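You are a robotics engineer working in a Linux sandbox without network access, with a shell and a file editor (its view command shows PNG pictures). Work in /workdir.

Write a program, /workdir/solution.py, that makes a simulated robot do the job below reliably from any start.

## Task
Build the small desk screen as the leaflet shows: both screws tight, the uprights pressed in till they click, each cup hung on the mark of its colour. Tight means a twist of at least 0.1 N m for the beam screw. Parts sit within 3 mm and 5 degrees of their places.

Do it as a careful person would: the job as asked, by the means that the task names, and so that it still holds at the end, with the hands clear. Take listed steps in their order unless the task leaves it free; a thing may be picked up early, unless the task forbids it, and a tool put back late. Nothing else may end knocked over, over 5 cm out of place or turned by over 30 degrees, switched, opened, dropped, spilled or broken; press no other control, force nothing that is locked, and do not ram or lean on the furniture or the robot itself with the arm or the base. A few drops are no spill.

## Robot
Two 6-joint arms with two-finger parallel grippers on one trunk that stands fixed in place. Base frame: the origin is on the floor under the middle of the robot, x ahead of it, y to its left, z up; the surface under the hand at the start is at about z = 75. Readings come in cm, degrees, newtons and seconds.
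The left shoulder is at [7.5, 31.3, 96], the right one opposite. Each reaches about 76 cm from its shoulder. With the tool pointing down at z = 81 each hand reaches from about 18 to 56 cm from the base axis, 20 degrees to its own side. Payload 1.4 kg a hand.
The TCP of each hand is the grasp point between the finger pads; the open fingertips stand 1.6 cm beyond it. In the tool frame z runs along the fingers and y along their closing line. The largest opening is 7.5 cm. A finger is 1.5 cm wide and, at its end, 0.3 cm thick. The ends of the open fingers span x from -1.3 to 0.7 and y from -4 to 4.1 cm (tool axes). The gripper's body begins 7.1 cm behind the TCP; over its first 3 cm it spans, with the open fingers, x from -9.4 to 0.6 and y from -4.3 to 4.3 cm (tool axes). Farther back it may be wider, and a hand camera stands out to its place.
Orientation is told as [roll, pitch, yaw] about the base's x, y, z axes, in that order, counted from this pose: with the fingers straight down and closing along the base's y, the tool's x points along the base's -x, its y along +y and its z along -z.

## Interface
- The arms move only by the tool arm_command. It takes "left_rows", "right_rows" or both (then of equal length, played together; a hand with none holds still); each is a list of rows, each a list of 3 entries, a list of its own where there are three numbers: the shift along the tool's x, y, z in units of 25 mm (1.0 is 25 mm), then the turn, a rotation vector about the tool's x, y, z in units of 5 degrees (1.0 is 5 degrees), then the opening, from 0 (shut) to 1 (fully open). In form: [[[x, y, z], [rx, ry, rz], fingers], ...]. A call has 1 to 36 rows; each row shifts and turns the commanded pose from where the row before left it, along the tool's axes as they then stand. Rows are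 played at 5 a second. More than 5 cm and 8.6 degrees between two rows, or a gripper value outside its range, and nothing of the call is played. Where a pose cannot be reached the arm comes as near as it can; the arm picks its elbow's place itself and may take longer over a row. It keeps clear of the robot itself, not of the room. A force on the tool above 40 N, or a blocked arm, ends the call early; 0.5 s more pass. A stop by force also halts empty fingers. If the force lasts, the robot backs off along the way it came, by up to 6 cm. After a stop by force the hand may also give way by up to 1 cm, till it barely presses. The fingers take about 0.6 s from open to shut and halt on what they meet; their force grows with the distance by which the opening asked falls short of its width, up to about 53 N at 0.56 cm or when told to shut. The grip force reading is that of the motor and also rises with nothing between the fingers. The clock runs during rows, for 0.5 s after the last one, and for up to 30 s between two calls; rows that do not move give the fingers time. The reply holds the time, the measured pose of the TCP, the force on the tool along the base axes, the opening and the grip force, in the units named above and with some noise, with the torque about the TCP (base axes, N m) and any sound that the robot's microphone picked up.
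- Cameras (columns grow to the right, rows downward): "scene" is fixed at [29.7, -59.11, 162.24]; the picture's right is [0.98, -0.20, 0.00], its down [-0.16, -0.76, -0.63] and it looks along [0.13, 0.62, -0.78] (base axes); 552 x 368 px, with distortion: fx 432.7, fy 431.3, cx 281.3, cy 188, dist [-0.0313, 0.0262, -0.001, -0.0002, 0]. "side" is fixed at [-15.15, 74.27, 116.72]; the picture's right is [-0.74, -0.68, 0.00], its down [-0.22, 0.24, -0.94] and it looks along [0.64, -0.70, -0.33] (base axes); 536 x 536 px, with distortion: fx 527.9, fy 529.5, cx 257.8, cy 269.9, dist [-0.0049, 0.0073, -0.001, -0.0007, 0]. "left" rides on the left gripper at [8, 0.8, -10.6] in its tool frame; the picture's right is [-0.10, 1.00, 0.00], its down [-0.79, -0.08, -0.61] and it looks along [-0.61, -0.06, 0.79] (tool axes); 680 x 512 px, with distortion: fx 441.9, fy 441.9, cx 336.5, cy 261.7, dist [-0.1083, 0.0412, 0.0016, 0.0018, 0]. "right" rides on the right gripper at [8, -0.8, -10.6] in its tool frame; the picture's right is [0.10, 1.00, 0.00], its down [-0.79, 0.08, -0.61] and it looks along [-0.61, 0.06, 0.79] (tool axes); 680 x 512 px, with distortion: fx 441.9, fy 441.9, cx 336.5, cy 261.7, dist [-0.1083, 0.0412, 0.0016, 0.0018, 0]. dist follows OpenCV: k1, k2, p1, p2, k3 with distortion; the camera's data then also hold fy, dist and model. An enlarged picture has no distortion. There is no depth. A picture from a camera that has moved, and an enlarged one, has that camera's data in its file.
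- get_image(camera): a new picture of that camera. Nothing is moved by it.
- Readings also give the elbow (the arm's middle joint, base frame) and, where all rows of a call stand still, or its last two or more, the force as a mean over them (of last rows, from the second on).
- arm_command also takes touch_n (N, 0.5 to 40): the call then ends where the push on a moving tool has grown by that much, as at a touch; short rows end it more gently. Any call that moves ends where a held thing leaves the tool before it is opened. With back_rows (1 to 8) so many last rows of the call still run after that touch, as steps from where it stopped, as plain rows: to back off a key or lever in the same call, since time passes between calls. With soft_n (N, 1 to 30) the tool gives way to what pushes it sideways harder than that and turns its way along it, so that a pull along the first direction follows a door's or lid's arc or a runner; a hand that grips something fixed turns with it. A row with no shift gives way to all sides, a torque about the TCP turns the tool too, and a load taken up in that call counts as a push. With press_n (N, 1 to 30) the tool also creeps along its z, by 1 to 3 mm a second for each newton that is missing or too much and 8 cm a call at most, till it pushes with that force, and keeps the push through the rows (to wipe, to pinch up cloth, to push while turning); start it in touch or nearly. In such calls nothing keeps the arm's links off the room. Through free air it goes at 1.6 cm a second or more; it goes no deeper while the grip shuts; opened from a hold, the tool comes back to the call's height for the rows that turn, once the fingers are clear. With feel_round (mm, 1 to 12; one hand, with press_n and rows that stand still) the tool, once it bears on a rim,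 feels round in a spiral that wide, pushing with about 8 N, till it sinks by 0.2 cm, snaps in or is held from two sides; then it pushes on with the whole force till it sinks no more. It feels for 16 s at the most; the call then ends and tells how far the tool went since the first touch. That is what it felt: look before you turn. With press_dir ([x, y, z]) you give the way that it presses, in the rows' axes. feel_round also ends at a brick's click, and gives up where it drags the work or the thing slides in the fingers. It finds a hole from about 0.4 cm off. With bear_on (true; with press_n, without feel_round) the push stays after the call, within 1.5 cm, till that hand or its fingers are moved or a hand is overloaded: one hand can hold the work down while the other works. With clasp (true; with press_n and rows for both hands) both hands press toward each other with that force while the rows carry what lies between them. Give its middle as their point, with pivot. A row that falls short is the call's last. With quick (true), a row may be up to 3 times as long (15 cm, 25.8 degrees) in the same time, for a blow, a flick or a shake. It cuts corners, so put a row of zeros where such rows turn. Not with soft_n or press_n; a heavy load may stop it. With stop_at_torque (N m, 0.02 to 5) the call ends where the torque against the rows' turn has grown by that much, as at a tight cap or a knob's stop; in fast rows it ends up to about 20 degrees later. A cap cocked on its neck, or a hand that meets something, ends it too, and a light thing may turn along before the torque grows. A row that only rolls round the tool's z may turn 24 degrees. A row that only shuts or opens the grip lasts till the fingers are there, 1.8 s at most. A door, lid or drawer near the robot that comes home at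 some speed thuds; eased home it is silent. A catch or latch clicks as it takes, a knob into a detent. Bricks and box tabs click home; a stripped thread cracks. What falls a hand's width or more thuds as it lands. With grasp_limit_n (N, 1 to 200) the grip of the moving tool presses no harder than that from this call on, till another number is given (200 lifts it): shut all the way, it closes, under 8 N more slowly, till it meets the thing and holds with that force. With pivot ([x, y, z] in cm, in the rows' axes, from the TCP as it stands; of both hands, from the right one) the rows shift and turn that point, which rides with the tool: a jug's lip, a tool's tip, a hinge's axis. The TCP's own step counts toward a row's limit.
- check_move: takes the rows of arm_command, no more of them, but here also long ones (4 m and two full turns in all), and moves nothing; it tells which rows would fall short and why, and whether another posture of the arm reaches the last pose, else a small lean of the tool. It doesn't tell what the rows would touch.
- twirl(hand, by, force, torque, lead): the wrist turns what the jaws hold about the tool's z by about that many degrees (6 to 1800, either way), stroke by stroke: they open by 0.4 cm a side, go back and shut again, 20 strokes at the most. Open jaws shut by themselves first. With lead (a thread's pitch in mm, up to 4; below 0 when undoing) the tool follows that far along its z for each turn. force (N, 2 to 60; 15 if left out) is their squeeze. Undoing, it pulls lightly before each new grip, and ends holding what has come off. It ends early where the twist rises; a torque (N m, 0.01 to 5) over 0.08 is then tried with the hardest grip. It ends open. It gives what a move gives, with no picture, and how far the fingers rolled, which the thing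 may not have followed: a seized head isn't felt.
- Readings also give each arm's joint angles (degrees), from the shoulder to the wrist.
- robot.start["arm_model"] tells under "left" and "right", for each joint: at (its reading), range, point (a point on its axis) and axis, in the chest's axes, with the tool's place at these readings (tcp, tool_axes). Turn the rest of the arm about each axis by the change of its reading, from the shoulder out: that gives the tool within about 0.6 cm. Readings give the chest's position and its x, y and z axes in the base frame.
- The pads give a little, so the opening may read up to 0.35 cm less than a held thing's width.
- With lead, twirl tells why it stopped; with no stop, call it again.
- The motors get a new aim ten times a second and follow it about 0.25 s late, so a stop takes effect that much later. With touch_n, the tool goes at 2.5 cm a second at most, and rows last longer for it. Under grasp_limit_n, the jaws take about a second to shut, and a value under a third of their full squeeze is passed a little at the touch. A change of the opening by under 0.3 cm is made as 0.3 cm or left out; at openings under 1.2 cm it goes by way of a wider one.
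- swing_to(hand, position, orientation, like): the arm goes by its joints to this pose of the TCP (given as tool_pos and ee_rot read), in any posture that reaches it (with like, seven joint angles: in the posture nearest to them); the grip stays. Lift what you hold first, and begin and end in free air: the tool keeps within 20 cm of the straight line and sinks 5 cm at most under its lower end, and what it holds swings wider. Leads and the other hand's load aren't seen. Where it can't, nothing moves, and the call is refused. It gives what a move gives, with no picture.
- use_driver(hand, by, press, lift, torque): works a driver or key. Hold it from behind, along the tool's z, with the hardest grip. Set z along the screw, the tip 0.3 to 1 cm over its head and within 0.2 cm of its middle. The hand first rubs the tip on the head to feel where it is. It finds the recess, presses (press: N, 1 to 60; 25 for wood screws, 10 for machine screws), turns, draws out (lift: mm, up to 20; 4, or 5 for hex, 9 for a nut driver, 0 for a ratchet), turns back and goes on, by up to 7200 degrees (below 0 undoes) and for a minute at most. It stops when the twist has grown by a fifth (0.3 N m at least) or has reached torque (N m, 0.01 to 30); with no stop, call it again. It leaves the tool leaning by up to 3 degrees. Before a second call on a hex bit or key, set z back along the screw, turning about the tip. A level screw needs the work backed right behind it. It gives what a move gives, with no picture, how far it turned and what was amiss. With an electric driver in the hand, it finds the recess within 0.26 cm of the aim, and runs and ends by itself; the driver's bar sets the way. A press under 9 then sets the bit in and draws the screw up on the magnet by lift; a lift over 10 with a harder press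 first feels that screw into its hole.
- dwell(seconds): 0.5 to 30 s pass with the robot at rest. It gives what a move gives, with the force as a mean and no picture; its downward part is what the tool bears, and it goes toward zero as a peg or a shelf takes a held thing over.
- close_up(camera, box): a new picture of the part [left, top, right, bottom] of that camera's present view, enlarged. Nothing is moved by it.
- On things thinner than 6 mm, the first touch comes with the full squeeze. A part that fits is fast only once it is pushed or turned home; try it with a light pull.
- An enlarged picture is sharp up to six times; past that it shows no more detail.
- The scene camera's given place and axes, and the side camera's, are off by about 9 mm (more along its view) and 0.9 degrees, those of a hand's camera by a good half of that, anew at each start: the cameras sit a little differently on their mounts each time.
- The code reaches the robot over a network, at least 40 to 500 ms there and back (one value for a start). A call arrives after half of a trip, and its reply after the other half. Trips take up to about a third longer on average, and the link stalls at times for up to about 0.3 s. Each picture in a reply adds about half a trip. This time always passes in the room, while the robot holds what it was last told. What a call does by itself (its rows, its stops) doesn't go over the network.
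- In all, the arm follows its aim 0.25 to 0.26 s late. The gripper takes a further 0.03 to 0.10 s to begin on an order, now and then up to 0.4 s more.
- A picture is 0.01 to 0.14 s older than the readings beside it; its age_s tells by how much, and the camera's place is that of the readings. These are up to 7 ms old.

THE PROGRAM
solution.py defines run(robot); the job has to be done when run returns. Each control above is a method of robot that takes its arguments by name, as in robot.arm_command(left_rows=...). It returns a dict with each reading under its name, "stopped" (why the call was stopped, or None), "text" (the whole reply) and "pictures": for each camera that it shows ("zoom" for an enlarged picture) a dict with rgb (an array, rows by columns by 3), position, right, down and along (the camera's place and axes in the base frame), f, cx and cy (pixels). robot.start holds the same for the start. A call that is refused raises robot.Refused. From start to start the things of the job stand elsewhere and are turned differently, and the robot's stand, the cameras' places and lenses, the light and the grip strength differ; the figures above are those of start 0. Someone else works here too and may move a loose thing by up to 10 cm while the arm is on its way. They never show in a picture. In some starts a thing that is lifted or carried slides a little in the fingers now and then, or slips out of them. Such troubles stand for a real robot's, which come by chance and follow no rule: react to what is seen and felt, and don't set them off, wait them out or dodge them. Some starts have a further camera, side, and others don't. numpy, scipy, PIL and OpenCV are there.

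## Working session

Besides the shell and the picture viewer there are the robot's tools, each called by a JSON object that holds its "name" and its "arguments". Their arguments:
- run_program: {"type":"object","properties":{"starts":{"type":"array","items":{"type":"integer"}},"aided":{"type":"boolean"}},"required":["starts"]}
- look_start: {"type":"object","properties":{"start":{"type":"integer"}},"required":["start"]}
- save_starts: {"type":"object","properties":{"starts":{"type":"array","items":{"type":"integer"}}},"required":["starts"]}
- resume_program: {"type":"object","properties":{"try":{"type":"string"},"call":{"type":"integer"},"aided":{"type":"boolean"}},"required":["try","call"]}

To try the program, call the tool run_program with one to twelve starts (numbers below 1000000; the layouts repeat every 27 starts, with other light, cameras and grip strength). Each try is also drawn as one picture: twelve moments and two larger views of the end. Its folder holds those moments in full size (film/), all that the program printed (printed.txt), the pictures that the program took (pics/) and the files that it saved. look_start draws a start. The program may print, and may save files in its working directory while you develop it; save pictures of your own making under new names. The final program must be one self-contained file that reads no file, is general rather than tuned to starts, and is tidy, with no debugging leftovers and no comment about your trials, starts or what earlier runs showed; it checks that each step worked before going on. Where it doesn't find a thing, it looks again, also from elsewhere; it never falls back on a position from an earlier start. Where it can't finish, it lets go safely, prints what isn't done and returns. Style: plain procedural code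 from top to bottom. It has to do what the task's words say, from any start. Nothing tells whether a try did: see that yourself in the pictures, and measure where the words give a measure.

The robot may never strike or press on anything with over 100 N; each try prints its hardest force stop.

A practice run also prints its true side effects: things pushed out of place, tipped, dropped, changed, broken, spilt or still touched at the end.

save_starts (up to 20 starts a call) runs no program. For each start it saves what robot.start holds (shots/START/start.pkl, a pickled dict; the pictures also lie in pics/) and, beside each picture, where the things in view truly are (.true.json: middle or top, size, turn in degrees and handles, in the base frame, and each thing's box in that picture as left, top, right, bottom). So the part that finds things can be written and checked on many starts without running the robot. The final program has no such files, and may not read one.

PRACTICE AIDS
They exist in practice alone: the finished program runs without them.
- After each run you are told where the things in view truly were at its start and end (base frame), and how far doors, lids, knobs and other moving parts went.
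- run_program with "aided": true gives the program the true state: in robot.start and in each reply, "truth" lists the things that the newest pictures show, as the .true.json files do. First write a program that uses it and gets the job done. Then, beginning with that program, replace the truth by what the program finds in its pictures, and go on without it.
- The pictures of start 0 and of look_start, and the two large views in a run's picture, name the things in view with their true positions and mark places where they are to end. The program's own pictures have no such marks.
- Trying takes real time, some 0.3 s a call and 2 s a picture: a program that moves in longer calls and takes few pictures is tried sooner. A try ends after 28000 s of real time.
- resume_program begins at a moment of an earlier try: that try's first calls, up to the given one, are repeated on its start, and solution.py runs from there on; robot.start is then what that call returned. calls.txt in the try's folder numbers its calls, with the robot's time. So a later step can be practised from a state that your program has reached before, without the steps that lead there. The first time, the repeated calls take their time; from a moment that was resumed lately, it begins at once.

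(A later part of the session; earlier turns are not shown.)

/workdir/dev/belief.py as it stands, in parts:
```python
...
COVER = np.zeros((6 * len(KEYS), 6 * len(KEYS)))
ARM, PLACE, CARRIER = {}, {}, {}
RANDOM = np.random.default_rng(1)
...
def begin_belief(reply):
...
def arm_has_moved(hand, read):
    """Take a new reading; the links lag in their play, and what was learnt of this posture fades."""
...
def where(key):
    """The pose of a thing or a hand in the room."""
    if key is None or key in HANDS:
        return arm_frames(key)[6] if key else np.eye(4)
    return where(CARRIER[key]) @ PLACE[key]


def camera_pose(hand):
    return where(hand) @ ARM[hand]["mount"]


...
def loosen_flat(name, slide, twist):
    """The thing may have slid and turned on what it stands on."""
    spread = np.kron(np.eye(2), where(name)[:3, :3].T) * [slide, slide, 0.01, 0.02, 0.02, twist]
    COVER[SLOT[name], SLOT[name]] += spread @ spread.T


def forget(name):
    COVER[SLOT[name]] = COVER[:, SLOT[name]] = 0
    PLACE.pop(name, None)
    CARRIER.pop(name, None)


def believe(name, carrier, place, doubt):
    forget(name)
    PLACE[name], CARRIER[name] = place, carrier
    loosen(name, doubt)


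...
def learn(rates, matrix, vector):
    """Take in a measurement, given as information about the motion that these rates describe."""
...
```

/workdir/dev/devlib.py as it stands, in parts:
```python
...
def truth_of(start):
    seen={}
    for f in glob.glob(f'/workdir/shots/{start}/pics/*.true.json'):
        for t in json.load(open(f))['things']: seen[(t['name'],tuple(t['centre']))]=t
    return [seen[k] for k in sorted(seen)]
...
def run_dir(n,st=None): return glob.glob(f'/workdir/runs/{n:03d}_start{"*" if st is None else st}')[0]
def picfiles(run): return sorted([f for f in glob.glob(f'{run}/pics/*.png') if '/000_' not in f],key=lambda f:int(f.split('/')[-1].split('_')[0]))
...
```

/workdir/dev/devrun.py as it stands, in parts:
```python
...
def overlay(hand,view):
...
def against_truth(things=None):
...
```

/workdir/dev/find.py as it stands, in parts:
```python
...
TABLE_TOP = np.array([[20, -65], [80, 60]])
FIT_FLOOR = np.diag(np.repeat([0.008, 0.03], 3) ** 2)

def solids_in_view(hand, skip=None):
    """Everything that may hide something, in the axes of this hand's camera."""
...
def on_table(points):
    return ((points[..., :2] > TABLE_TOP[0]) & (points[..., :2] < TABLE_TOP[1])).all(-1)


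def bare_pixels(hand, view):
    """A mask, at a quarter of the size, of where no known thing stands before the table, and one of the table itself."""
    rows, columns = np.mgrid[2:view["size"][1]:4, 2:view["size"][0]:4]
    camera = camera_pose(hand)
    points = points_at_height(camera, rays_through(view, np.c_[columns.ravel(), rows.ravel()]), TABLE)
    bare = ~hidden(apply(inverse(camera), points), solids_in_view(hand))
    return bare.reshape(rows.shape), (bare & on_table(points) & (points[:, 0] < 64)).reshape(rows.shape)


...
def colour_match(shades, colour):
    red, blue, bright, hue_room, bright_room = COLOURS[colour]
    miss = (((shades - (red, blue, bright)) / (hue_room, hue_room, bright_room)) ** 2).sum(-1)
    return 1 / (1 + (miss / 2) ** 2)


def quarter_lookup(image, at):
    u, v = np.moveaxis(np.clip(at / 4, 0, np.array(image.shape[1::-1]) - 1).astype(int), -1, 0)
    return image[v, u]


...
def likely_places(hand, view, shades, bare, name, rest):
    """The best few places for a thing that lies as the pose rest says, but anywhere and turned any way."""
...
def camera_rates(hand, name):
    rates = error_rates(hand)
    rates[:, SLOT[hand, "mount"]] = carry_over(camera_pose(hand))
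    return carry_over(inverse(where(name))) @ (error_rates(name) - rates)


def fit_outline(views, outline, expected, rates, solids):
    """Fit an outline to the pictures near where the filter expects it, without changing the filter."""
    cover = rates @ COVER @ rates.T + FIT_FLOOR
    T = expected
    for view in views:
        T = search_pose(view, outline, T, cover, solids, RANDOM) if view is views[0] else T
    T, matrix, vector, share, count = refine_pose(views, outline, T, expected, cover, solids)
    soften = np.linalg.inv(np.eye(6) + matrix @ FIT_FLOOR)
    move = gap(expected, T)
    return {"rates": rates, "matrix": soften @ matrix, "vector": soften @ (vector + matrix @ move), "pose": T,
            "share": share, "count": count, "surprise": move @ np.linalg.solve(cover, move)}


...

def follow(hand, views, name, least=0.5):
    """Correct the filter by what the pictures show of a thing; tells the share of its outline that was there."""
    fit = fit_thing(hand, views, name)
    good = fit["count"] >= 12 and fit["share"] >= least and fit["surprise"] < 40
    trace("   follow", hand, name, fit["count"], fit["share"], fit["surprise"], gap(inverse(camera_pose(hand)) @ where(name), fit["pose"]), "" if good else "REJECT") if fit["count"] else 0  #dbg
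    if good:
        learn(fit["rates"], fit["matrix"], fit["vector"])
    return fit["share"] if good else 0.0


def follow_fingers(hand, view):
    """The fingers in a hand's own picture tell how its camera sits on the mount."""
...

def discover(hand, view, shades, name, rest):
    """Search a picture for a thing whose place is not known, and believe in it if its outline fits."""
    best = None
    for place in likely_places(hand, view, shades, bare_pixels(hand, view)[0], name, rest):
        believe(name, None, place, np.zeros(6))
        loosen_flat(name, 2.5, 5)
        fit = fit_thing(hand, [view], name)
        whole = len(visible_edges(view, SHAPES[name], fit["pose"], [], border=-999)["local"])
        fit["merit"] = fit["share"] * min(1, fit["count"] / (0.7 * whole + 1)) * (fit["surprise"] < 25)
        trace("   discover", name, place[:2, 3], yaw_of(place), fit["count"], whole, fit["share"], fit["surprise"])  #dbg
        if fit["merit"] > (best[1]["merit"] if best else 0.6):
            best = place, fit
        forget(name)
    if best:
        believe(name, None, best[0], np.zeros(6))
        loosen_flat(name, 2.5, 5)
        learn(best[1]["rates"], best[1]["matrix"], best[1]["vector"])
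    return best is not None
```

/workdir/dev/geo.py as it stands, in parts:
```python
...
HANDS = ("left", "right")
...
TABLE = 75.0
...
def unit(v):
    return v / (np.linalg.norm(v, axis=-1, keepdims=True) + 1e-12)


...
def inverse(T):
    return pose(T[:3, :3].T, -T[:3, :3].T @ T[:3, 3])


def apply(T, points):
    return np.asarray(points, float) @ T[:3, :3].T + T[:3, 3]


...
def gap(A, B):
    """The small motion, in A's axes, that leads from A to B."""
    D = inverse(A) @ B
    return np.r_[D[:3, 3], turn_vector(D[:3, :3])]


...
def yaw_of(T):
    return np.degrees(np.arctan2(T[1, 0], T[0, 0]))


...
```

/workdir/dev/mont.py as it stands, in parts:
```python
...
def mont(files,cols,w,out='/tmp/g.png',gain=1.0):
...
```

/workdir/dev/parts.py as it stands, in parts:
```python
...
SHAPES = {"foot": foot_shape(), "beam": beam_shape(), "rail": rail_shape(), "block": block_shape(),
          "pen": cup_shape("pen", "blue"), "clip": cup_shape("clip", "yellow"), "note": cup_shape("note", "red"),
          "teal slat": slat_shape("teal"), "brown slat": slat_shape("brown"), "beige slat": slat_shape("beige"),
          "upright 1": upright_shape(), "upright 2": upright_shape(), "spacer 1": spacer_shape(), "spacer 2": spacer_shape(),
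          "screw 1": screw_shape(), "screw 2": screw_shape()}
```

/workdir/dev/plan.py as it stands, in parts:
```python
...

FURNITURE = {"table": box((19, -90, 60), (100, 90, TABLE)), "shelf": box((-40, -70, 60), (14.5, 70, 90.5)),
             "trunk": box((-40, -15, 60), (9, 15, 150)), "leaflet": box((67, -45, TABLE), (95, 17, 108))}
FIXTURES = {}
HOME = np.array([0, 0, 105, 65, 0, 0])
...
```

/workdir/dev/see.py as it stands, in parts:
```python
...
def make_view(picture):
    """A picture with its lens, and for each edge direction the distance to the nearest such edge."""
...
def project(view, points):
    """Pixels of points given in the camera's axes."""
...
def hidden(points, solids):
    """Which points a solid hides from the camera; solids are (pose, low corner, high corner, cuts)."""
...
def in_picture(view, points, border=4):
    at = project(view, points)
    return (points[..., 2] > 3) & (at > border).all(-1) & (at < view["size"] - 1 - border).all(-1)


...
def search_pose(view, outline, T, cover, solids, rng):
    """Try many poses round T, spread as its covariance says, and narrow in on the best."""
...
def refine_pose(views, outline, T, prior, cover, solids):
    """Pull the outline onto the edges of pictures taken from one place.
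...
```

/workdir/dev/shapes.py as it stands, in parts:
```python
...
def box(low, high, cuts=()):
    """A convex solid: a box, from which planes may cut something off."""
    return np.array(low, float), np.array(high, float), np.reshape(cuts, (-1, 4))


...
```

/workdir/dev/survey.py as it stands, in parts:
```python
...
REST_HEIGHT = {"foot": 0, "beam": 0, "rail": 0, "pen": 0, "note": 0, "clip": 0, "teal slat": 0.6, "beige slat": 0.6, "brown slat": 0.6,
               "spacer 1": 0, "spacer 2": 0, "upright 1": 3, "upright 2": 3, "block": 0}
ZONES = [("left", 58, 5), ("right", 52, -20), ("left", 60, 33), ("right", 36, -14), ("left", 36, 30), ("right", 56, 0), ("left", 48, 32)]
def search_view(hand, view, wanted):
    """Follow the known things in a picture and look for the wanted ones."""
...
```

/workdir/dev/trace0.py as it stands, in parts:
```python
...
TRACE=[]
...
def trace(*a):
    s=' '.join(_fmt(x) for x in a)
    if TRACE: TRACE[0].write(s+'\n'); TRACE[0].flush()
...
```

{"name": "run_program", "arguments": {"starts": [1,2,3,5,6,9,11,14], "aided": true}}

```text
start 1: the program ran to its end; ended at 61 s after 30 calls; force stops 0; side effects: none; picture: runs/014_start1/film.png
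truly, at the start (base frame, cm): screen foot middle [61.5, 7.0, 77.4], turned -90.0 degrees; round spacer middle [72.4, 26.9, 76.5], turned -145.0 degrees; round spacer middle [61.0, 28.6, 76.5], turned -175.0 degrees; short beam middle [40.6, -14.1, 76.2], turned -87.0 degrees; felt slat middle [33.6, 26.3, 77.8], turned -98.0 degrees; felt slat middle [37.4, 25.8, 77.8], turned -98.0 degrees; felt slat middle [29.8, 26.8, 77.8], turned -98.0 degrees; top rail middle [30.8, -11.2, 75.7], turned -103.0 degrees; pen cup middle [49.2, -10.2, 79.4], turned -74.0 degrees; clip cup middle [49.7, -20.4, 77.7], turned -70.0 degrees; note cup middle [53.5, -29.9, 78.4], turned -74.0 degrees; beam screw middle [48.8, 26.0, 77.2], turned 179.0 degrees; grooved upright middle [51.9, 35.5, 84.5], turned -91.0 degrees; beam screw middle [48.8, 22.0, 77.2], turned 179.0 degrees; grooved upright middle [51.8, 29.5, 84.5], turned -91.0 degrees; slat rest middle [33.6, 26.3, 76.0], turned -98.0 degrees
truly, at the end (base frame, cm): screen foot middle [61.5, 7.0, 77.4], turned -90.0 degrees; round spacer middle [72.4, 26.9, 76.5], turned -145.0 degrees; round spacer middle [61.0, 28.6, 76.5], turned -175.0 degrees; short beam middle [40.6, -14.1, 76.2], turned -87.0 degrees; felt slat middle [33.6, 26.3, 77.8], turned -98.0 degrees; felt slat middle [37.4, 25.8, 77.8], turned -98.0 degrees; felt slat middle [29.8, 26.8, 77.8], turned -98.0 degrees; top rail middle [30.8, -11.2, 75.7], turned -103.0 degrees; pen cup middle [49.2, -10.2, 79.4], turned -74.0 degrees; clip cup middle [49.7, -20.4, 77.7], turned -70.0 degrees; note cup middle [53.5, -29.9, 78.4], turned -74.0 degrees; beam screw middle [48.8, 26.0, 77.2], turned 179.0 degrees; grooved upright middle [51.9, 35.5, 84.5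], turned -91.0 degrees; beam screw middle [48.8, 22.0, 77.2], turned 179.0 degrees; grooved upright middle [51.8, 29.5, 84.5], turned -91.0 degrees; slat rest middle [33.6, 26.3, 76.0], turned -98.0 degrees

start 2: the program ran to its end; ended at 65 s after 30 calls; force stops 0; side effects: none; picture: runs/014_start2/film.png
truly, at the start (base frame, cm): screen foot middle [61.5, 7.0, 77.4], turned -90.0 degrees; round spacer middle [72.6, 29.4, 76.5], turned -151.0 degrees; round spacer middle [59.9, 32.9, 76.5], turned 162.0 degrees; short beam middle [40.9, -20.2, 76.2], turned -86.0 degrees; felt slat middle [34.2, 32.0, 77.8], turned -83.0 degrees; felt slat middle [38.0, 32.5, 77.8], turned -83.0 degrees; felt slat middle [30.4, 31.6, 77.8], turned -83.0 degrees; top rail middle [32.9, -6.9, 75.7], turned -94.0 degrees; pen cup middle [50.9, -9.2, 79.4], turned -81.0 degrees; clip cup middle [51.2, -18.2, 77.7], turned -94.0 degrees; note cup middle [51.1, -32.6, 78.4], turned -89.0 degrees; beam screw middle [49.5, 30.5, 77.2], turned 180.0 degrees; grooved upright middle [52.5, 40.0, 84.5], turned -90.0 degrees; beam screw middle [49.5, 26.5, 77.2], turned 180.0 degrees; grooved upright middle [52.5, 34.0, 84.5], turned -90.0 degrees; slat rest middle [34.2, 32.0, 76.0], turned -83.0 degrees
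truly, at the end (base frame, cm): screen foot middle [61.5, 7.0, 77.4], turned -90.0 degrees; round spacer middle [72.6, 29.4, 76.5], turned -151.0 degrees; round spacer middle [59.9, 32.9, 76.5], turned 162.0 degrees; short beam middle [40.9, -20.2, 76.2], turned -86.0 degrees; felt slat middle [34.2, 32.0, 77.8], turned -83.0 degrees; felt slat middle [38.0, 32.5, 77.8], turned -83.0 degrees; felt slat middle [30.4, 31.6, 77.8], turned -83.0 degrees; top rail middle [32.9, -6.9, 75.7], turned -94.0 degrees; pen cup middle [50.9, -9.2, 79.4], turned -81.0 degrees; clip cup middle [51.2, -18.2, 77.7], turned -94.0 degrees; note cup middle [51.1, -32.6, 78.4], turned -89.0 degrees; beam screw middle [49.5, 30.5, 77.2], turned 180.0 degrees; grooved upright middle [52.5, 40.0, 84.5], turned -90.0 degrees; beam screw middle [49.5, 26.5, 77.2], turned 180.0 degrees; grooved upright middle [52.5, 34.0, 84.5], turned -90.0 degrees; slat rest middle [34.2, 32.0, 76.0], turned -83.0 degrees

start 3: the program ran to its end; ended at 59 s after 30 calls; force stops 0; side effects: none; picture: runs/014_start3/film.png
truly, at the start (base frame, cm): screen foot middle [61.5, 7.0, 77.4], turned -90.0 degrees; round spacer middle [63.5, 29.6, 76.5], turned 176.0 degrees; round spacer middle [70.5, 43.6, 76.5], turned -171.0 degrees; short beam middle [42.0, -13.4, 76.2], turned -84.0 degrees; felt slat middle [31.5, 28.3, 77.8], turned -91.0 degrees; felt slat middle [35.3, 28.2, 77.8], turned -91.0 degrees; felt slat middle [27.7, 28.4, 77.8], turned -91.0 degrees; top rail middle [29.0, -10.8, 75.7], turned -72.0 degrees; pen cup middle [54.5, -15.1, 79.4], turned -96.0 degrees; clip cup middle [52.4, -22.7, 77.7], turned -96.0 degrees; note cup middle [53.6, -36.1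, 78.4], turned -95.0 degrees; grooved upright middle [50.9, 39.7, 84.5], turned -87.0 degrees; grooved upright middle [51.2, 33.7, 84.5], turned -87.0 degrees; slat rest middle [31.5, 28.3, 76.0], turned -91.0 degrees; fittings block middle [49.7, 33.4, 76.1], turned -87.0 degrees; cross screwdriver middle [63.9, -29.4, 76.5], turned -81.0 degrees
truly, at the end (base frame, cm): screen foot middle [61.5, 7.0, 77.4], turned -90.0 degrees; round spacer middle [63.5, 29.6, 76.5], turned 176.0 degrees; round spacer middle [70.5, 43.6, 76.5], turned -171.0 degrees; short beam middle [42.0, -13.4, 76.2], turned -84.0 degrees; felt slat middle [31.5, 28.3, 77.8], turned -91.0 degrees; felt slat middle [35.3, 28.2, 77.8], turned -91.0 degrees; felt slat middle [27.7, 28.4, 77.8], turned -91.0 degrees; top rail middle [29.0, -10.8, 75.7], turned -72.0 degrees; pen cup middle [54.5, -15.1, 79.4], turned -96.0 degrees; clip cup middle [52.4, -22.7, 77.7], turned -96.0 degrees; note cup middle [53.6, -36.1, 78.4], turned -95.0 degrees; beam screw middle [48.4, 30.1, 77.2], turned -177.0 degrees; grooved upright middle [50.9, 39.7, 84.5], turned -87.0 degrees; grooved upright middle [51.2, 33.7, 84.5], turned -87.0 degrees; slat rest middle [31.5, 28.3, 76.0], turned -91.0 degrees; fittings block middle [49.7, 33.4, 76.1], turned -87.0 degrees

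start 5: the program ran to its end; ended at 58 s after 30 calls; force stops 0; side effects: none; picture: runs/014_start5/film.png
truly, at the start (base frame, cm): screen foot middle [61.5, 7.0, 77.4], turned -90.0 degrees; round spacer middle [71.9, 22.7, 76.5], turned 170.0 degrees; round spacer middle [68.2, 43.5, 76.5], turned 163.0 degrees; short beam middle [42.7, -10.3, 76.2], turned -89.0 degrees; felt slat middle [36.4, 29.4, 77.8], turned -86.0 degrees; felt slat middle [40.1, 29.7, 77.8], turned -86.0 degrees; felt slat middle [32.6, 29.1, 77.8], turned -86.0 degrees; top rail middle [34.7, -13.5, 75.7], turned -93.0 degrees; pen cup middle [50.5, -0.1, 79.4], turned -121.0 degrees; clip cup middle [50.9, -22.3, 77.7], turned -99.0 degrees; note cup middle [49.6, -34.7, 78.4], turned -98.0 degrees; beam screw middle [48.4, 26.4, 77.2], turned 178.0 degrees; grooved upright middle [51.8, 35.7, 84.5], turned -92.0 degrees; beam screw middle [48.2, 22.4, 77.2], turned 178.0 degrees; grooved upright middle [51.5, 29.7, 84.5], turned -92.0 degrees; slat rest middle [36.4, 29.4, 76.0], turned -86.0 degrees
truly, at the end (base frame, cm): screen foot middle [61.5, 7.0, 77.4], turned -90.0 degrees; round spacer middle [71.9, 22.7, 76.5], turned 170.0 degrees; round spacer middle [68.2, 43.5, 76.5], turned 163.0 degrees; short beam middle [42.7, -10.3, 76.2], turned -89.0 degrees; felt slat middle [36.4, 29.4, 77.8], turned -86.0 degrees; felt slat middle [40.1, 29.7, 77.8], turned -86.0 degrees; felt slat middle [32.6, 29.1, 77.8], turned -86.0 degrees; top rail middle [34.7, -13.5, 75.7], turned -93.0 degrees; pen cup middle [50.5, -0.1, 79.4], turned -121.0 degrees; clip cup middle [50.9, -22.3, 77.7], turned -99.0 degrees; note cup middle [49.6, -34.7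, 78.4], turned -98.0 degrees; beam screw middle [48.4, 26.4, 77.2], turned 178.0 degrees; grooved upright middle [51.8, 35.7, 84.5], turned -92.0 degrees; beam screw middle [48.2, 22.4, 77.2], turned 178.0 degrees; grooved upright middle [51.5, 29.7, 84.5], turned -92.0 degrees; slat rest middle [36.4, 29.4, 76.0], turned -86.0 degrees

start 6: the program ran to its end; ended at 64 s after 29 calls; force stops 0; side effects: none; picture: runs/014_start6/film.png
truly, at the start (base frame, cm): screen foot middle [61.5, 7.0, 77.4], turned -90.0 degrees; round spacer middle [68.9, 31.1, 76.5], turned 177.0 degrees; round spacer middle [67.5, 44.7, 76.5], turned 146.0 degrees; short beam middle [42.4, -12.0, 76.2], turned -87.0 degrees; felt slat middle [34.3, 27.6, 77.8], turned -109.0 degrees; felt slat middle [37.9, 26.4, 77.8], turned -109.0 degrees; felt slat middle [30.6, 28.8, 77.8], turned -109.0 degrees; top rail middle [27.6, -10.6, 75.7], turned -75.0 degrees; pen cup middle [51.2, -13.7, 79.4], turned -81.0 degrees; clip cup middle [54.7, -26.7, 77.7], turned -89.0 degrees; note cup middle [54.4, -36.3, 78.4], turned -102.0 degrees; beam screw middle [48.5, 34.5, 77.2], turned 177.0 degrees; grooved upright middle [52.0, 43.8, 84.5], turned -93.0 degrees; beam screw middle [48.3, 30.5, 77.2], turned 177.0 degrees; grooved upright middle [51.7, 37.9, 84.5], turned -93.0 degrees; slat rest middle [34.3, 27.6, 76.0], turned -109.0 degrees
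truly, at the end (base frame, cm): screen foot middle [61.5, 7.0, 77.4], turned -90.0 degrees; round spacer middle [68.9, 31.1, 76.5], turned 177.0 degrees; round spacer middle [67.5, 44.7, 76.5], turned 146.0 degrees; short beam middle [42.4, -12.0, 76.2], turned -87.0 degrees; felt slat middle [34.3, 27.6, 77.8], turned -109.0 degrees; felt slat middle [37.9, 26.4, 77.8], turned -109.0 degrees; felt slat middle [30.6, 28.8, 77.8], turned -109.0 degrees; top rail middle [27.6, -10.6, 75.7], turned -75.0 degrees; pen cup middle [51.2, -13.7, 79.4], turned -81.0 degrees; clip cup middle [54.7, -26.7, 77.7], turned -89.0 degrees; note cup middle [54.4, -36.3, 78.4], turned -102.0 degrees; beam screw middle [48.5, 34.5, 77.2], turned 177.0 degrees; grooved upright middle [52.0, 43.8, 84.5], turned -93.0 degrees; beam screw middle [48.3, 30.5, 77.2], turned 177.0 degrees; grooved upright middle [51.7, 37.9, 84.5], turned -93.0 degrees; slat rest middle [34.3, 27.6, 76.0], turned -109.0 degrees

start 9: the program ran to its end; ended at 74 s after 31 calls; force stops 0; side effects: none; picture: runs/014_start9/film.png
truly, at the start (base frame, cm): screen foot middle [62.0, 8.5, 77.4], turned -90.0 degrees; round spacer middle [63.3, 30.6, 76.5], turned -169.0 degrees; round spacer middle [51.4, 44.0, 76.5], turned 169.0 degrees; short beam middle [41.6, -20.5, 76.2], turned -87.0 degrees; felt slat middle [31.8, 26.7, 77.8], turned -111.0 degrees; felt slat middle [35.4, 25.4, 77.8], turned -111.0 degrees; felt slat middle [28.3, 28.1, 77.8], turned -111.0 degrees; top rail middle [33.2, -20.3, 75.7], turned -86.0 degrees; pen cup middle [51.7, -8.7, 79.4], turned -99.0 degrees; clip cup middle [52.2, -17.8, 77.7], turned -103.0 degrees; note cup middle [50.7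, -35.5, 78.4], turned -93.0 degrees; grooved upright middle [52.1, 36.3, 84.5], turned -90.0 degrees; grooved upright middle [52.2, 30.3, 84.5], turned -90.0 degrees; slat rest middle [31.8, 26.7, 76.0], turned -111.0 degrees; fittings block middle [50.7, 30.0, 76.1], turned -90.0 degrees
truly, at the end (base frame, cm): screen foot middle [62.0, 8.5, 77.4], turned -90.0 degrees; round spacer middle [63.3, 30.6, 76.5], turned -169.0 degrees; round spacer middle [51.4, 44.0, 76.5], turned 169.0 degrees; short beam middle [41.6, -20.5, 76.2], turned -87.0 degrees; felt slat middle [31.8, 26.7, 77.8], turned -111.0 degrees; felt slat middle [35.4, 25.4, 77.8], turned -111.0 degrees; felt slat middle [28.3, 28.1, 77.8], turned -111.0 degrees; top rail middle [33.2, -20.3, 75.7], turned -86.0 degrees; pen cup middle [51.7, -8.7, 79.4], turned -99.0 degrees; clip cup middle [52.2, -17.8, 77.7], turned -103.0 degrees; note cup middle [50.7, -35.5, 78.4], turned -93.0 degrees; beam screw middle [49.2, 26.7, 77.2], turned -180.0 degrees; grooved upright middle [52.1, 36.3, 84.5], turned -90.0 degrees; beam screw middle [49.2, 22.7, 77.2], turned -180.0 degrees; grooved upright middle [52.2, 30.3, 84.5], turned -90.0 degrees; slat rest middle [31.8, 26.7, 76.0], turned -111.0 degrees

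start 11: the program ran to its end; ended at 58 s after 30 calls; force stops 0; side effects: none; picture: runs/014_start11/film.png
truly, at the start (base frame, cm): screen foot middle [61.5, 7.0, 77.4], turned -90.0 degrees; round spacer middle [64.5, 29.2, 76.5], turned -155.0 degrees; round spacer middle [70.2, 38.6, 76.5], turned 154.0 degrees; short beam middle [42.8, -12.4, 76.2], turned -88.0 degrees; felt slat middle [34.8, 26.5, 77.8], turned -98.0 degrees; felt slat middle [38.5, 26.0, 77.8], turned -98.0 degrees; felt slat middle [31.0, 27.0, 77.8], turned -98.0 degrees; top rail middle [27.8, -12.6, 75.7], turned -93.0 degrees; pen cup middle [51.5, -11.2, 79.4], turned -85.0 degrees; clip cup middle [51.1, -21.3, 77.7], turned -76.0 degrees; note cup middle [52.6, -30.2, 78.4], turned -98.0 degrees; beam screw middle [48.5, 31.4, 77.2], turned 176.0 degrees; grooved upright middle [52.3, 40.7, 84.5], turned -94.0 degrees; grooved upright middle [51.8, 34.7, 84.5], turned -94.0 degrees; slat rest middle [34.8, 26.5, 76.0], turned -98.0 degrees; fittings block middle [50.3, 34.5, 76.1], turned -94.0 degrees
truly, at the end (base frame, cm): screen foot middle [61.5, 7.0, 77.4], turned -90.0 degrees; round spacer middle [64.5, 29.2, 76.5], turned -155.0 degrees; round spacer middle [70.2, 38.6, 76.5], turned 154.0 degrees; short beam middle [42.8, -12.4, 76.2], turned -88.0 degrees; felt slat middle [34.8, 26.5, 77.8], turned -98.0 degrees; felt slat middle [38.5, 26.0, 77.8], turned -98.0 degrees; felt slat middle [31.0, 27.0, 77.8], turned -98.0 degrees; top rail middle [27.8, -12.6, 75.7], turned -93.0 degrees; pen cup middle [51.5, -11.2, 79.4], turned -85.0 degrees; clip cup middle [51.1, -21.3, 77.7], turned -76.0 degrees; note cup middle [52.6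, -30.2, 78.4], turned -98.0 degrees; beam screw middle [48.5, 31.4, 77.2], turned 176.0 degrees; grooved upright middle [52.3, 40.7, 84.5], turned -94.0 degrees; grooved upright middle [51.8, 34.7, 84.5], turned -94.0 degrees; slat rest middle [34.8, 26.5, 76.0], turned -98.0 degrees; fittings block middle [50.3, 34.5, 76.1], turned -94.0 degrees

start 14: the program ran to its end; ended at 71 s after 30 calls; force stops 0; side effects: none; picture: runs/014_start14/film.png
truly, at the start (base frame, cm): screen foot middle [61.9, 8.7, 77.4], turned -91.0 degrees; round spacer middle [73.2, 26.6, 76.5], turned 160.0 degrees; round spacer middle [61.0, 40.1, 76.5], turned -153.0 degrees; short beam middle [41.8, -16.1, 76.2], turned -87.0 degrees; felt slat middle [32.5, 28.3, 77.8], turned -85.0 degrees; felt slat middle [36.3, 28.7, 77.8], turned -85.0 degrees; felt slat middle [28.7, 28.0, 77.8], turned -85.0 degrees; top rail middle [29.5, -11.3, 75.7], turned -89.0 degrees; pen cup middle [52.7, -13.7, 79.4], turned -87.0 degrees; clip cup middle [53.9, -22.1, 77.7], turned -106.0 degrees; note cup middle [57.1, -37.0, 78.4], turned -114.0 degrees; beam screw middle [49.5, 31.1, 77.2], turned -179.0 degrees; grooved upright middle [52.4, 40.7, 84.5], turned -89.0 degrees; beam screw middle [49.6, 27.1, 77.2], turned -179.0 degrees; grooved upright middle [52.5, 34.7, 84.5], turned -89.0 degrees; slat rest middle [32.5, 28.3, 76.0], turned -85.0 degrees
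truly, at the end (base frame, cm): screen foot middle [61.9, 8.7, 77.4], turned -91.0 degrees; round spacer middle [73.2, 26.6, 76.5], turned 160.0 degrees; round spacer middle [61.0, 40.1, 76.5], turned -153.0 degrees; short beam middle [41.8, -16.1, 76.2], turned -87.0 degrees; felt slat middle [32.5, 28.3, 77.8], turned -85.0 degrees; felt slat middle [36.3, 28.7, 77.8], turned -85.0 degrees; felt slat middle [28.7, 28.0, 77.8], turned -85.0 degrees; top rail middle [29.5, -11.3, 75.7], turned -89.0 degrees; pen cup middle [52.7, -13.7, 79.4], turned -87.0 degrees; clip cup middle [53.9, -22.1, 77.7], turned -106.0 degrees; note cup middle [57.1, -37.0, 78.4], turned -114.0 degrees; beam screw middle [49.5, 31.1, 77.2], turned -179.0 degrees; grooved upright middle [52.4, 40.7, 84.5], turned -89.0 degrees; beam screw middle [49.6, 27.1, 77.2], turned -179.0 degrees; grooved upright middle [52.5, 34.7, 84.5], turned -89.0 degrees; slat rest middle [32.5, 28.3, 76.0], turned -85.0 degrees
```

```bash
cd /workdir/dev
python3 - <<'EOF'
s=open('find.py').read()
a=s.index('def fit_outline'); b=s.index('def follow(')
s=s[:a]+'''def fit_outline(views, outline, expected, rates, solids, cover=None):
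    """Fit an outline to the pictures near where the filter expects it, without changing the filter."""
    cover = rates @ COVER @ rates.T + FIT_FLOOR if cover is None else cover
    T = search_pose(views[0], outline, expected, cover, solids, RANDOM)
    T, matrix, vector, share, count = refine_pose(views, outline, T, expected, cover, solids)
    soften = np.linalg.inv(np.eye(6) + matrix @ FIT_FLOOR)
    move = gap(expected, T)
    return {"rates": rates, "matrix": soften @ matrix, "vector": soften @ (vector + matrix @ move), "pose": T,
            "share": share, "count": count, "surprise": move @ np.linalg.solve(cover, move)}


def fit_thing(hand, views, name, cover=None):
    expected = inverse(camera_pose(hand)) @ where(name)
    return fit_outline(views, SHAPES[name], expected, camera_rates(hand, name), solids_in_view(hand, name), cover)


def colour_fit(hand, view, shades, name, T):
    """How well a thing at T (in the camera's axes) has its colours, and how much of it is in plain sight."""
    solids, matches, weights, shown = solids_in_view(hand, name), [], [], []
    for colour, spots, weight in SHAPES[name]["patches"]:
        points = apply(T, spots)
        matches.append(colour_match(quarter_lookup(shades, project(view, points)), colour))
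        weights.append(np.full(len(points), weight))
        shown.append(in_picture(view, points) & ~hidden(points, solids))
    matches, weights, shown = np.concatenate(matches), np.concatenate(weights), np.concatenate(shown)
    return (matches * shown) @ weights / (shown @ weights + 1e-9), shown @ weights / weights.sum()


'''+s[b:]
a=s.index('def discover')
s=s[:a]+'''def discover(hand, view, shades, name, rest):
    """Search a picture for a thing whose place is not known, and believe in it if outline and colours fit."""
    best, outline = (0.5, None, None), SHAPES[name]
    for place in likely_places(hand, view, shades, bare_pixels(hand, view)[0], name, rest):
        believe(name, None, place, np.zeros(6))
        loosen_flat(name, 2.5, 5)
        rates, sight = camera_rates(hand, name), unit((inverse(place) @ camera_pose(hand))[:3, 3])
        across = np.zeros((6, 6))
        across[:3, :3] = (np.eye(3) - np.outer(sight, sight)) / 0.7 ** 2
        fit = fit_thing(hand, [view], name, np.linalg.inv(np.linalg.inv(rates @ COVER @ rates.T + FIT_FLOOR) + across))
        colour, plain = colour_fit(hand, view, shades, name, fit["pose"])
        ends = apply(fit["pose"], outline["edges"][[outline["edges"][:, 0].argmin(), outline["edges"][:, 0].argmax()], :3])
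        whole = in_picture(view, ends, 8).all() and not hidden(ends, solids_in_view(hand, name)[:5]).any()
        merit = fit["share"] * min(1, 0.3 + colour) * min(1, 0.3 + plain) * whole * (fit["surprise"] < 25)
        trace("   discover", name, place[:2, 3], yaw_of(place), fit["count"], "share", fit["share"], "colour", colour, "plain", plain, whole, fit["surprise"], "merit", merit)  #dbg
        best = max(best, (merit, place, fit), key=lambda entry: entry[0])
        forget(name)
    merit, place, fit = best
    if fit:
        believe(name, None, place, np.zeros(6))
        loosen_flat(name, 2.5, 5)
        learn(fit["rates"], fit["matrix"], fit["vector"])
    return fit is not None
'''
s=s.replace('''    bare = ~hidden(apply(inverse(camera), points), solids_in_view(hand))
''','''    furniture = [(inverse(camera),) + FURNITURE[key] for key in ("shelf", "leaflet")]
    bare = ~hidden(apply(inverse(camera), points), solids_in_view(hand) + furniture)
''').replace("(bare & on_table(points) & (points[:, 0] < 64))","(bare & on_table(points))")
s=s.replace('''FIT_FLOOR =''','''FURNITURE = {"table": box((19, -90, 60), (100, 90, TABLE)), "shelf": box((-40, -70, 60), (14.5, 70, 90.5)),
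             "trunk": box((-40, -15, 60), (9, 15, 150)), "leaflet": box((67, -45, TABLE), (95, 17, 108))}
FIT_FLOOR =''')
open('find.py','w').write(s)
s=open('plan.py').read()
a=s.index('FURNITURE = {'); b=s.index('FIXTURES = {}')
s=s[:a]+s[b:]
open('plan.py','w').write(s)
s=open('survey.py').read()
s=s.replace('"upright 1": 3, "upright 2": 3, ','')
open('survey.py','w').write(s)
EOF
cat > off.py <<'EOF'
from devrun import *
import devrun,survey,sys,glob,json,time
import devlib
np.set_printoptions(precision=2,suppress=True,linewidth=170)
def load(run):
    V,L=pickle.load(open(run+'/log.pkl','rb'))
    for hand,reads,(n,pic) in V:
        pic['rgb']=cv2.imread(glob.glob(f'{run}/pics/{n:03d}_*.png')[0])[...,::-1].copy()
    return V
def one(n,st,upto=99,verbose=False):
    run=devlib.run_dir(n,st); V=load(run)
    TRACE[:]=[open(f'/tmp/off_{st}.txt','w')]
    begin_belief(pickle.load(open(f'/workdir/shots/{st}/start.pkl','rb')))
    t=time.process_time(); found={}; ims=[]
    for i,(hand,reads,(k,pic)) in enumerate(V[:upto]):
        for h in HANDS: arm_has_moved(h,reads[h][0]); ARM[h]['width']=reads[h][1]
        view=make_view(pic); trace('VIEW',i,hand)
        if i<2: follow_fingers(hand,view); continue
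        search_view(hand,view,REST_HEIGHT); ims.append(overlay(hand,view))
        for name in PLACE: found.setdefault(name,i)
    res=against_truth(devlib.truth_of(st))
    print(st,'cpu %.1f'%(time.process_time()-t),'missing',[n for n in REST_HEIGHT if n not in PLACE],' '.join(f'{n[:5]}@{found[n]}:{np.linalg.norm(d):.1f}/{a:.0f}' for n,d,a,_ in res))
    return ims
if __name__=='__main__':
    for st in sys.argv[2].split(','):
        ims=one(int(sys.argv[1]),int(st))
    import mont; mont.mont(ims,4,450)
EOF
python3 off.py 14 1,2,3,5,6,9,11,14
```

```text
Traceback (most recent call last):
  File "/workdir/dev/off.py", line 26, in <module>
    ims=one(int(sys.argv[1]),int(st))
  File "/workdir/dev/off.py", line 11, in one
    run=devlib.run_dir(n,st); V=load(run)
                                ~~~~^^^^^
  File "/workdir/dev/off.py", line 8, in load
    pic['rgb']=cv2.imread(glob.glob(f'{run}/pics/{n:03d}_*.png')[0])[...,::-1].copy()
                          ~~~~~~~~~~~~~~~~~~~~~~~~~~~~~~~~~~~~~~^^^
IndexError: list index out of range
```

```bash
cd /workdir/runs/014_start1; ls . pics | head -60 | tr '\n' ' '; head -12 calls.txt; python3 -c "
import pickle
V,L=pickle.load(open('log.pkl','rb')); print([v[2][0] for v in V])"
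```

```text
.: calls.txt film film.png log.pkl pics printed.txt solution.py trace.txt  pics: 000_left.json 000_left.png 000_right.json 000_right.png 000_scene.json 000_scene.png 000_side.json 000_side.png 004_left.json 004_left.png 008_right.json 008_right.png 013_left.json 013_left.png 017_right.json 017_right.png 020_left.json 020_left.png 022_right.json 022_right.png 025_left.json 025_left.png 028_left.json 028_left.png 030_right.json 030_right.png 033_left.json 033_left.png 035_right.json 035_right.png 038_left.json 038_left.png 1 0.8 s swing_to
2 1.7 s swing_to
3 2.9 s arm_command
4 3.1 s get_image
5 4.7 s arm_command
6 5.9 s arm_command
7 6.1 s get_image
8 7.7 s arm_command
9 15.6 s arm_command
10 16.7 s arm_command
11 16.9 s get_image
12 25.0 s arm_command
[4, 7, 11, 14, 16, 18, 20, 22, 24, 26, 28, 30]
```

```bash
cd /workdir/dev; python3 - <<'EOF'
s=open('off.py').read()
s=s.replace("""    for hand,reads,(n,pic) in V:
        pic['rgb']=cv2.imread(glob.glob(f'{run}/pics/{n:03d}_*.png')[0])[...,::-1].copy()""","""    fs=devlib.picfiles(run); ns=[e[0] for e in L if e[1] in('get_image','close_up')]
    for hand,reads,(n,pic) in V:
        pic['rgb']=cv2.imread(fs[ns.index(n)])[...,::-1].copy()""")
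open('off.py','w').write(s)
EOF
export OMP_NUM_THREADS=1 OPENBLAS_NUM_THREADS=1; (python3 off.py 14 1,2,3,5 &  python3 off.py 14 6,9,11,14; wait)
```

```text
6 cpu 10.7 missing [] foot@2:1.0/0 rail@3:0.8/0 note@3:1.0/1 clip@3:1.0/1 space@4:1.0/0 space@4:1.1/-0 beam@5:0.9/1 pen@5:3.8/-145 teal @6:0.8/1 beige@6:0.9/1 brown@6:0.9/1
9 cpu 8.9 missing [] foot@2:1.6/-0 pen@2:1.6/0 clip@2:1.6/-0 block@2:8.5/-90 beam@3:1.7/-0 rail@3:1.7/-0 note@4:1.6/-1 space@4:1.5/0 space@4:1.5/-0 beige@5:1.5/-0 brown@6:1.4/-0 teal @8:1.5/-0
11 cpu 9.7 missing [] foot@2:0.7/0 space@2:0.7/0 space@2:0.7/-0 rail@3:0.7/0 note@3:0.8/0 clip@3:0.8/1 block@4:7.0/-88 beam@5:0.7/0 pen@5:1.8/-107 brown@5:10.7/1 teal @6:0.5/1 beige@6:0.6/1
14 cpu 9.2 missing [] foot@2:1.3/-0 beam@2:5.6/-0 rail@2:1.5/0 pen@2:1.3/0 clip@3:3.6/-2 teal @3:6.8/0 space@4:1.3/0 space@4:1.4/0 note@5:3.6/-1 beige@5:6.6/0 brown@6:1.4/0
1 cpu 11.4 missing ['block'] foot@2:0.2/0 pen@2:0.3/0 beam@3:0.2/-0 rail@3:0.2/0 note@3:0.2/0 clip@3:0.2/-0 space@4:0.3/0 beige@5:11.5/0 teal @6:0.3/0 brown@6:0.2/0 space@7:0.2/0
2 cpu 8.4 missing [] foot@2:0.7/0 rail@2:0.5/0 pen@2:0.7/0 beam@3:0.5/-0 note@3:0.6/1 clip@3:0.6/0 teal @3:0.9/0 space@4:0.9/0 beige@5:0.9/0 brown@6:0.9/0 space@7:1.0/0
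3 cpu 10.2 missing [] foot@2:0.8/0 space@2:0.7/0 beam@3:1.0/1 rail@3:0.9/1 note@3:1.1/1 clip@3:1.1/1 space@4:0.7/-0 pen@5:3.1/-110 teal @6:0.7/-0 beige@6:0.7/-0 brown@6:0.7/0 block@9:0.7/0
5 cpu 9.2 missing [] foot@2:0.5/0 pen@2:0.5/0 space@2:0.5/0 rail@3:0.6/0 note@3:0.6/0 clip@3:0.5/0 space@4:0.4/0 beam@5:0.5/-0 teal @5:15.8/-0 brown@5:15.0/0 beige@6:0.5/0
```

```bash
cd /tmp; grep -E "VIEW|pen" off_6.txt | cut -c1-150 | head -24; echo; grep -E "VIEW|block" off_9.txt | cut -c1-150| head -8; echo; grep -E "VIEW|block" off_1.txt | cut -c1-150| head -24; echo;  grep -E "VIEW|teal|beam" off_14.txt | cut -c1-150| head -30
```

```text
VIEW 0 left
VIEW 1 right
VIEW 2 left
   likely pen 0.76 ([51.51 -12.87 -76.75] [49.41 -11.21 16.39])
   discover pen [51.51 -12.87] -76.75 69 share 0.82 colour 0.88 plain 0.98 False 0.19 merit 0.00
   discover pen [49.41 -11.21] 16.39 76 share 0.44 colour 0.96 plain 1.00 False 0.37 merit 0.00
VIEW 3 right
   likely pen 0.44 ([47.63 -14.97 122.74] [47.13 -16.42 165.66])
   discover pen [47.63 -14.97] 122.74 44 share 0.60 colour 1.00 plain 0.12 False 9.99 merit 0.00
   discover pen [47.13 -16.42] 165.66 72 share 0.46 colour 0.93 plain 0.44 False 5.17 merit 0.00
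VIEW 4 left
   likely pen 0.46 ([48.55 -8.92 10.01] [48.61 -10.55 10.09] [48.25 -5.69 9.97])
   discover pen [48.55 -8.92] 10.01 69 share 0.44 colour 0.71 plain 1.00 False 12.00 merit 0.00
   discover pen [48.61 -10.55] 10.09 32 share 0.64 colour 0.99 plain 0.42 False 12.70 merit 0.00
   discover pen [48.25 -5.69] 9.97 88 share 0.53 colour 0.60 plain 1.00 True 1.62 merit 0.48
VIEW 5 right
   likely pen 0.52 ([49.50 -14.78 172.35] [48.51 -15.33 126.66] [49.35 -13.30 -4.35])
   discover pen [49.50 -14.78] 172.35 112 share 0.43 colour 0.95 plain 1.00 True 1.19 merit 0.43
   discover pen [48.51 -15.33] 126.66 115 share 0.51 colour 0.94 plain 1.00 True 3.12 merit 0.51
   discover pen [49.35 -13.30] -4.35 105 share 0.52 colour 0.58 plain 1.00 True 5.75 merit 0.46
VIEW 6 left
VIEW 7 left
   follow left pen 85 0.17 0.15 [-0.01 0.01 0.01 0.00 0.00 0.02] REJECT
VIEW 8 right

VIEW 0 left
VIEW 1 right
VIEW 2 left
   likely block 0.56 ([55.38 24.43 176.35] [49.75 30.03 -88.81] [44.64 24.33 3.19])
   discover block [55.38 24.43] 176.35 70 share 0.49 colour 0.82 plain 1.00 False 0.25 merit 0.00
   discover block [49.75 30.03] -88.81 35 share 0.82 colour 0.94 plain 1.00 False 0.01 merit 0.00
   discover block [44.64 24.33] 3.19 62 share 0.73 colour 0.83 plain 1.00 True 0.53 merit 0.73
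VIEW 3 right

VIEW 0 left
VIEW 1 right
VIEW 2 left
   likely block 0.43 ([45.41 23.77 -1.99] [47.03 24.45 -6.85] [58.98 23.11 175.47])
   discover block [45.41 23.77] -1.99 24 share 0.94 colour 0.82 plain 0.62 False 0.09 merit 0.00
   discover block [47.03 24.45] -6.85 24 share 0.94 colour 0.82 plain 0.62 False 7.54 merit 0.00
   discover block [58.98 23.11] 175.47 68 share 0.31 colour 0.72 plain 1.00 False 0.06 merit 0.00
VIEW 3 right
   likely block 0.20 ()
VIEW 4 left
   likely block 0.42 ([50.40 29.18 91.10] [48.81 28.83 -82.39])
   discover block [50.40 29.18] 91.10 88 share 0.53 colour 0.51 plain 1.00 True 0.35 merit 0.43
   discover block [48.81 28.83] -82.39 89 share 0.58 colour 0.50 plain 1.00 True 10.29 merit 0.47
VIEW 5 right
   likely block 0.20 ([50.51 -28.10 -159.92])
   discover block [50.51 -28.10] -159.92 39 share 0.52 colour 0.54 plain 0.62 True 0.03 merit 0.41
VIEW 6 left
   likely block 0.44 ([49.71 29.67 96.27] [54.70 33.40 166.98] [47.97 29.82 -88.11])
   discover block [49.71 29.67] 96.27 67 share 0.95 colour 0.87 plain 0.50 False 3.26 merit 0.00
   discover block [54.70 33.40] 166.98 35 share 0.30 colour 0.88 plain 0.62 False 0.14 merit 0.00
   discover block [47.97 29.82] -88.11 67 share 0.84 colour 0.49 plain 0.38 True 9.35 merit 0.44
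VIEW 7 left
   likely block 0.32 ([47.51 25.09 -19.28] [58.23 21.89 163.51] [50.38 28.82 -84.57])
   discover block [47.51 25.09] -19.28 23 share 0.52 colour 0.95 plain 0.69 False 1.08 merit 0.00

VIEW 0 left
VIEW 1 right
VIEW 2 left
   likely beam 0.86 ([41.60 -16.36 -87.10] [41.42 -14.08 92.57] [41.22 -9.65 93.27])
   discover beam [41.60 -16.36] -87.10 123 share 0.93 colour 0.98 plain 0.88 False 0.08 merit 0.00
   discover beam [41.42 -14.08] 92.57 123 share 0.93 colour 0.98 plain 0.88 False 5.52 merit 0.00
   discover beam [41.22 -9.65] 93.27 141 share 0.66 colour 0.85 plain 1.00 True 0.11 merit 0.66
   likely teal slat 0.34 ([29.83 3.14 91.67] [29.68 10.91 91.42] [29.90 8.05 90.32])
   discover teal slat [29.83 3.14] 91.67 109 share 0.31 colour 0.30 plain 1.00 False 0.07 merit 0.00
   discover teal slat [29.68 10.91] 91.42 86 share 0.31 colour 0.39 plain 0.75 False 0.05 merit 0.00
   discover teal slat [29.90 8.05] 90.32 79 share 0.60 colour 0.03 plain 0.75 False 1.71 merit 0.00
VIEW 3 right
   follow right beam 222 0.72 11.05 [-3.95 0.20 -1.99 -1.10 4.65 0.37] 
   likely teal slat 0.94 ([27.02 33.62 -84.27] [26.82 35.48 95.75] [27.60 28.55 -84.50])
   discover teal slat [27.02 33.62] -84.27 39 share 0.99 colour 0.98 plain 0.88 True 1.04 merit 0.99
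   discover teal slat [26.82 35.48] 95.75 39 share 1.00 colour 0.97 plain 0.88 True 0.46 merit 1.00
   discover teal slat [27.60 28.55] -84.50 44 share 0.85 colour 0.97 plain 1.00 True 0.89 merit 0.85
VIEW 4 left
   follow left beam 69 0.51 0.73 [0.05 0.03 -0.03 -0.07 0.01 -0.05] 
   follow left teal slat 66 0.93 30.76 [-0.13 -0.54 -0.25 -0.06 0.20 -0.54] 
VIEW 5 right
   follow right beam 138 0.78 5.04 [0.01 0.04 0.27 0.50 -0.06 0.10] 
   follow right teal slat 20 0.98 2.19 [-0.09 0.07 0.04 0.00 -0.03 0.00] 
VIEW 6 left
   follow left beam 56 0.43 0.22 [0.08 -0.02 -0.04 -0.02 -0.06 0.06] REJECT
   follow left teal slat 182 0.70 5.40 [-0.02 -0.19 0.06 -0.08 -0.19 -0.22] 
VIEW 7 left
   follow left beam 144 0.62 1.89 [-0.01 0.03 -0.01 -0.01 -0.01 0.01] 
VIEW 8 right
   follow right beam 223 0.31 1.99 [-0.15 0.00 -0.01 -0.08 0.22 0.09] REJECT
```

```bash
cd /workdir/dev; python3 off.py 14 14 >/dev/null
```

```text
(no output)
```

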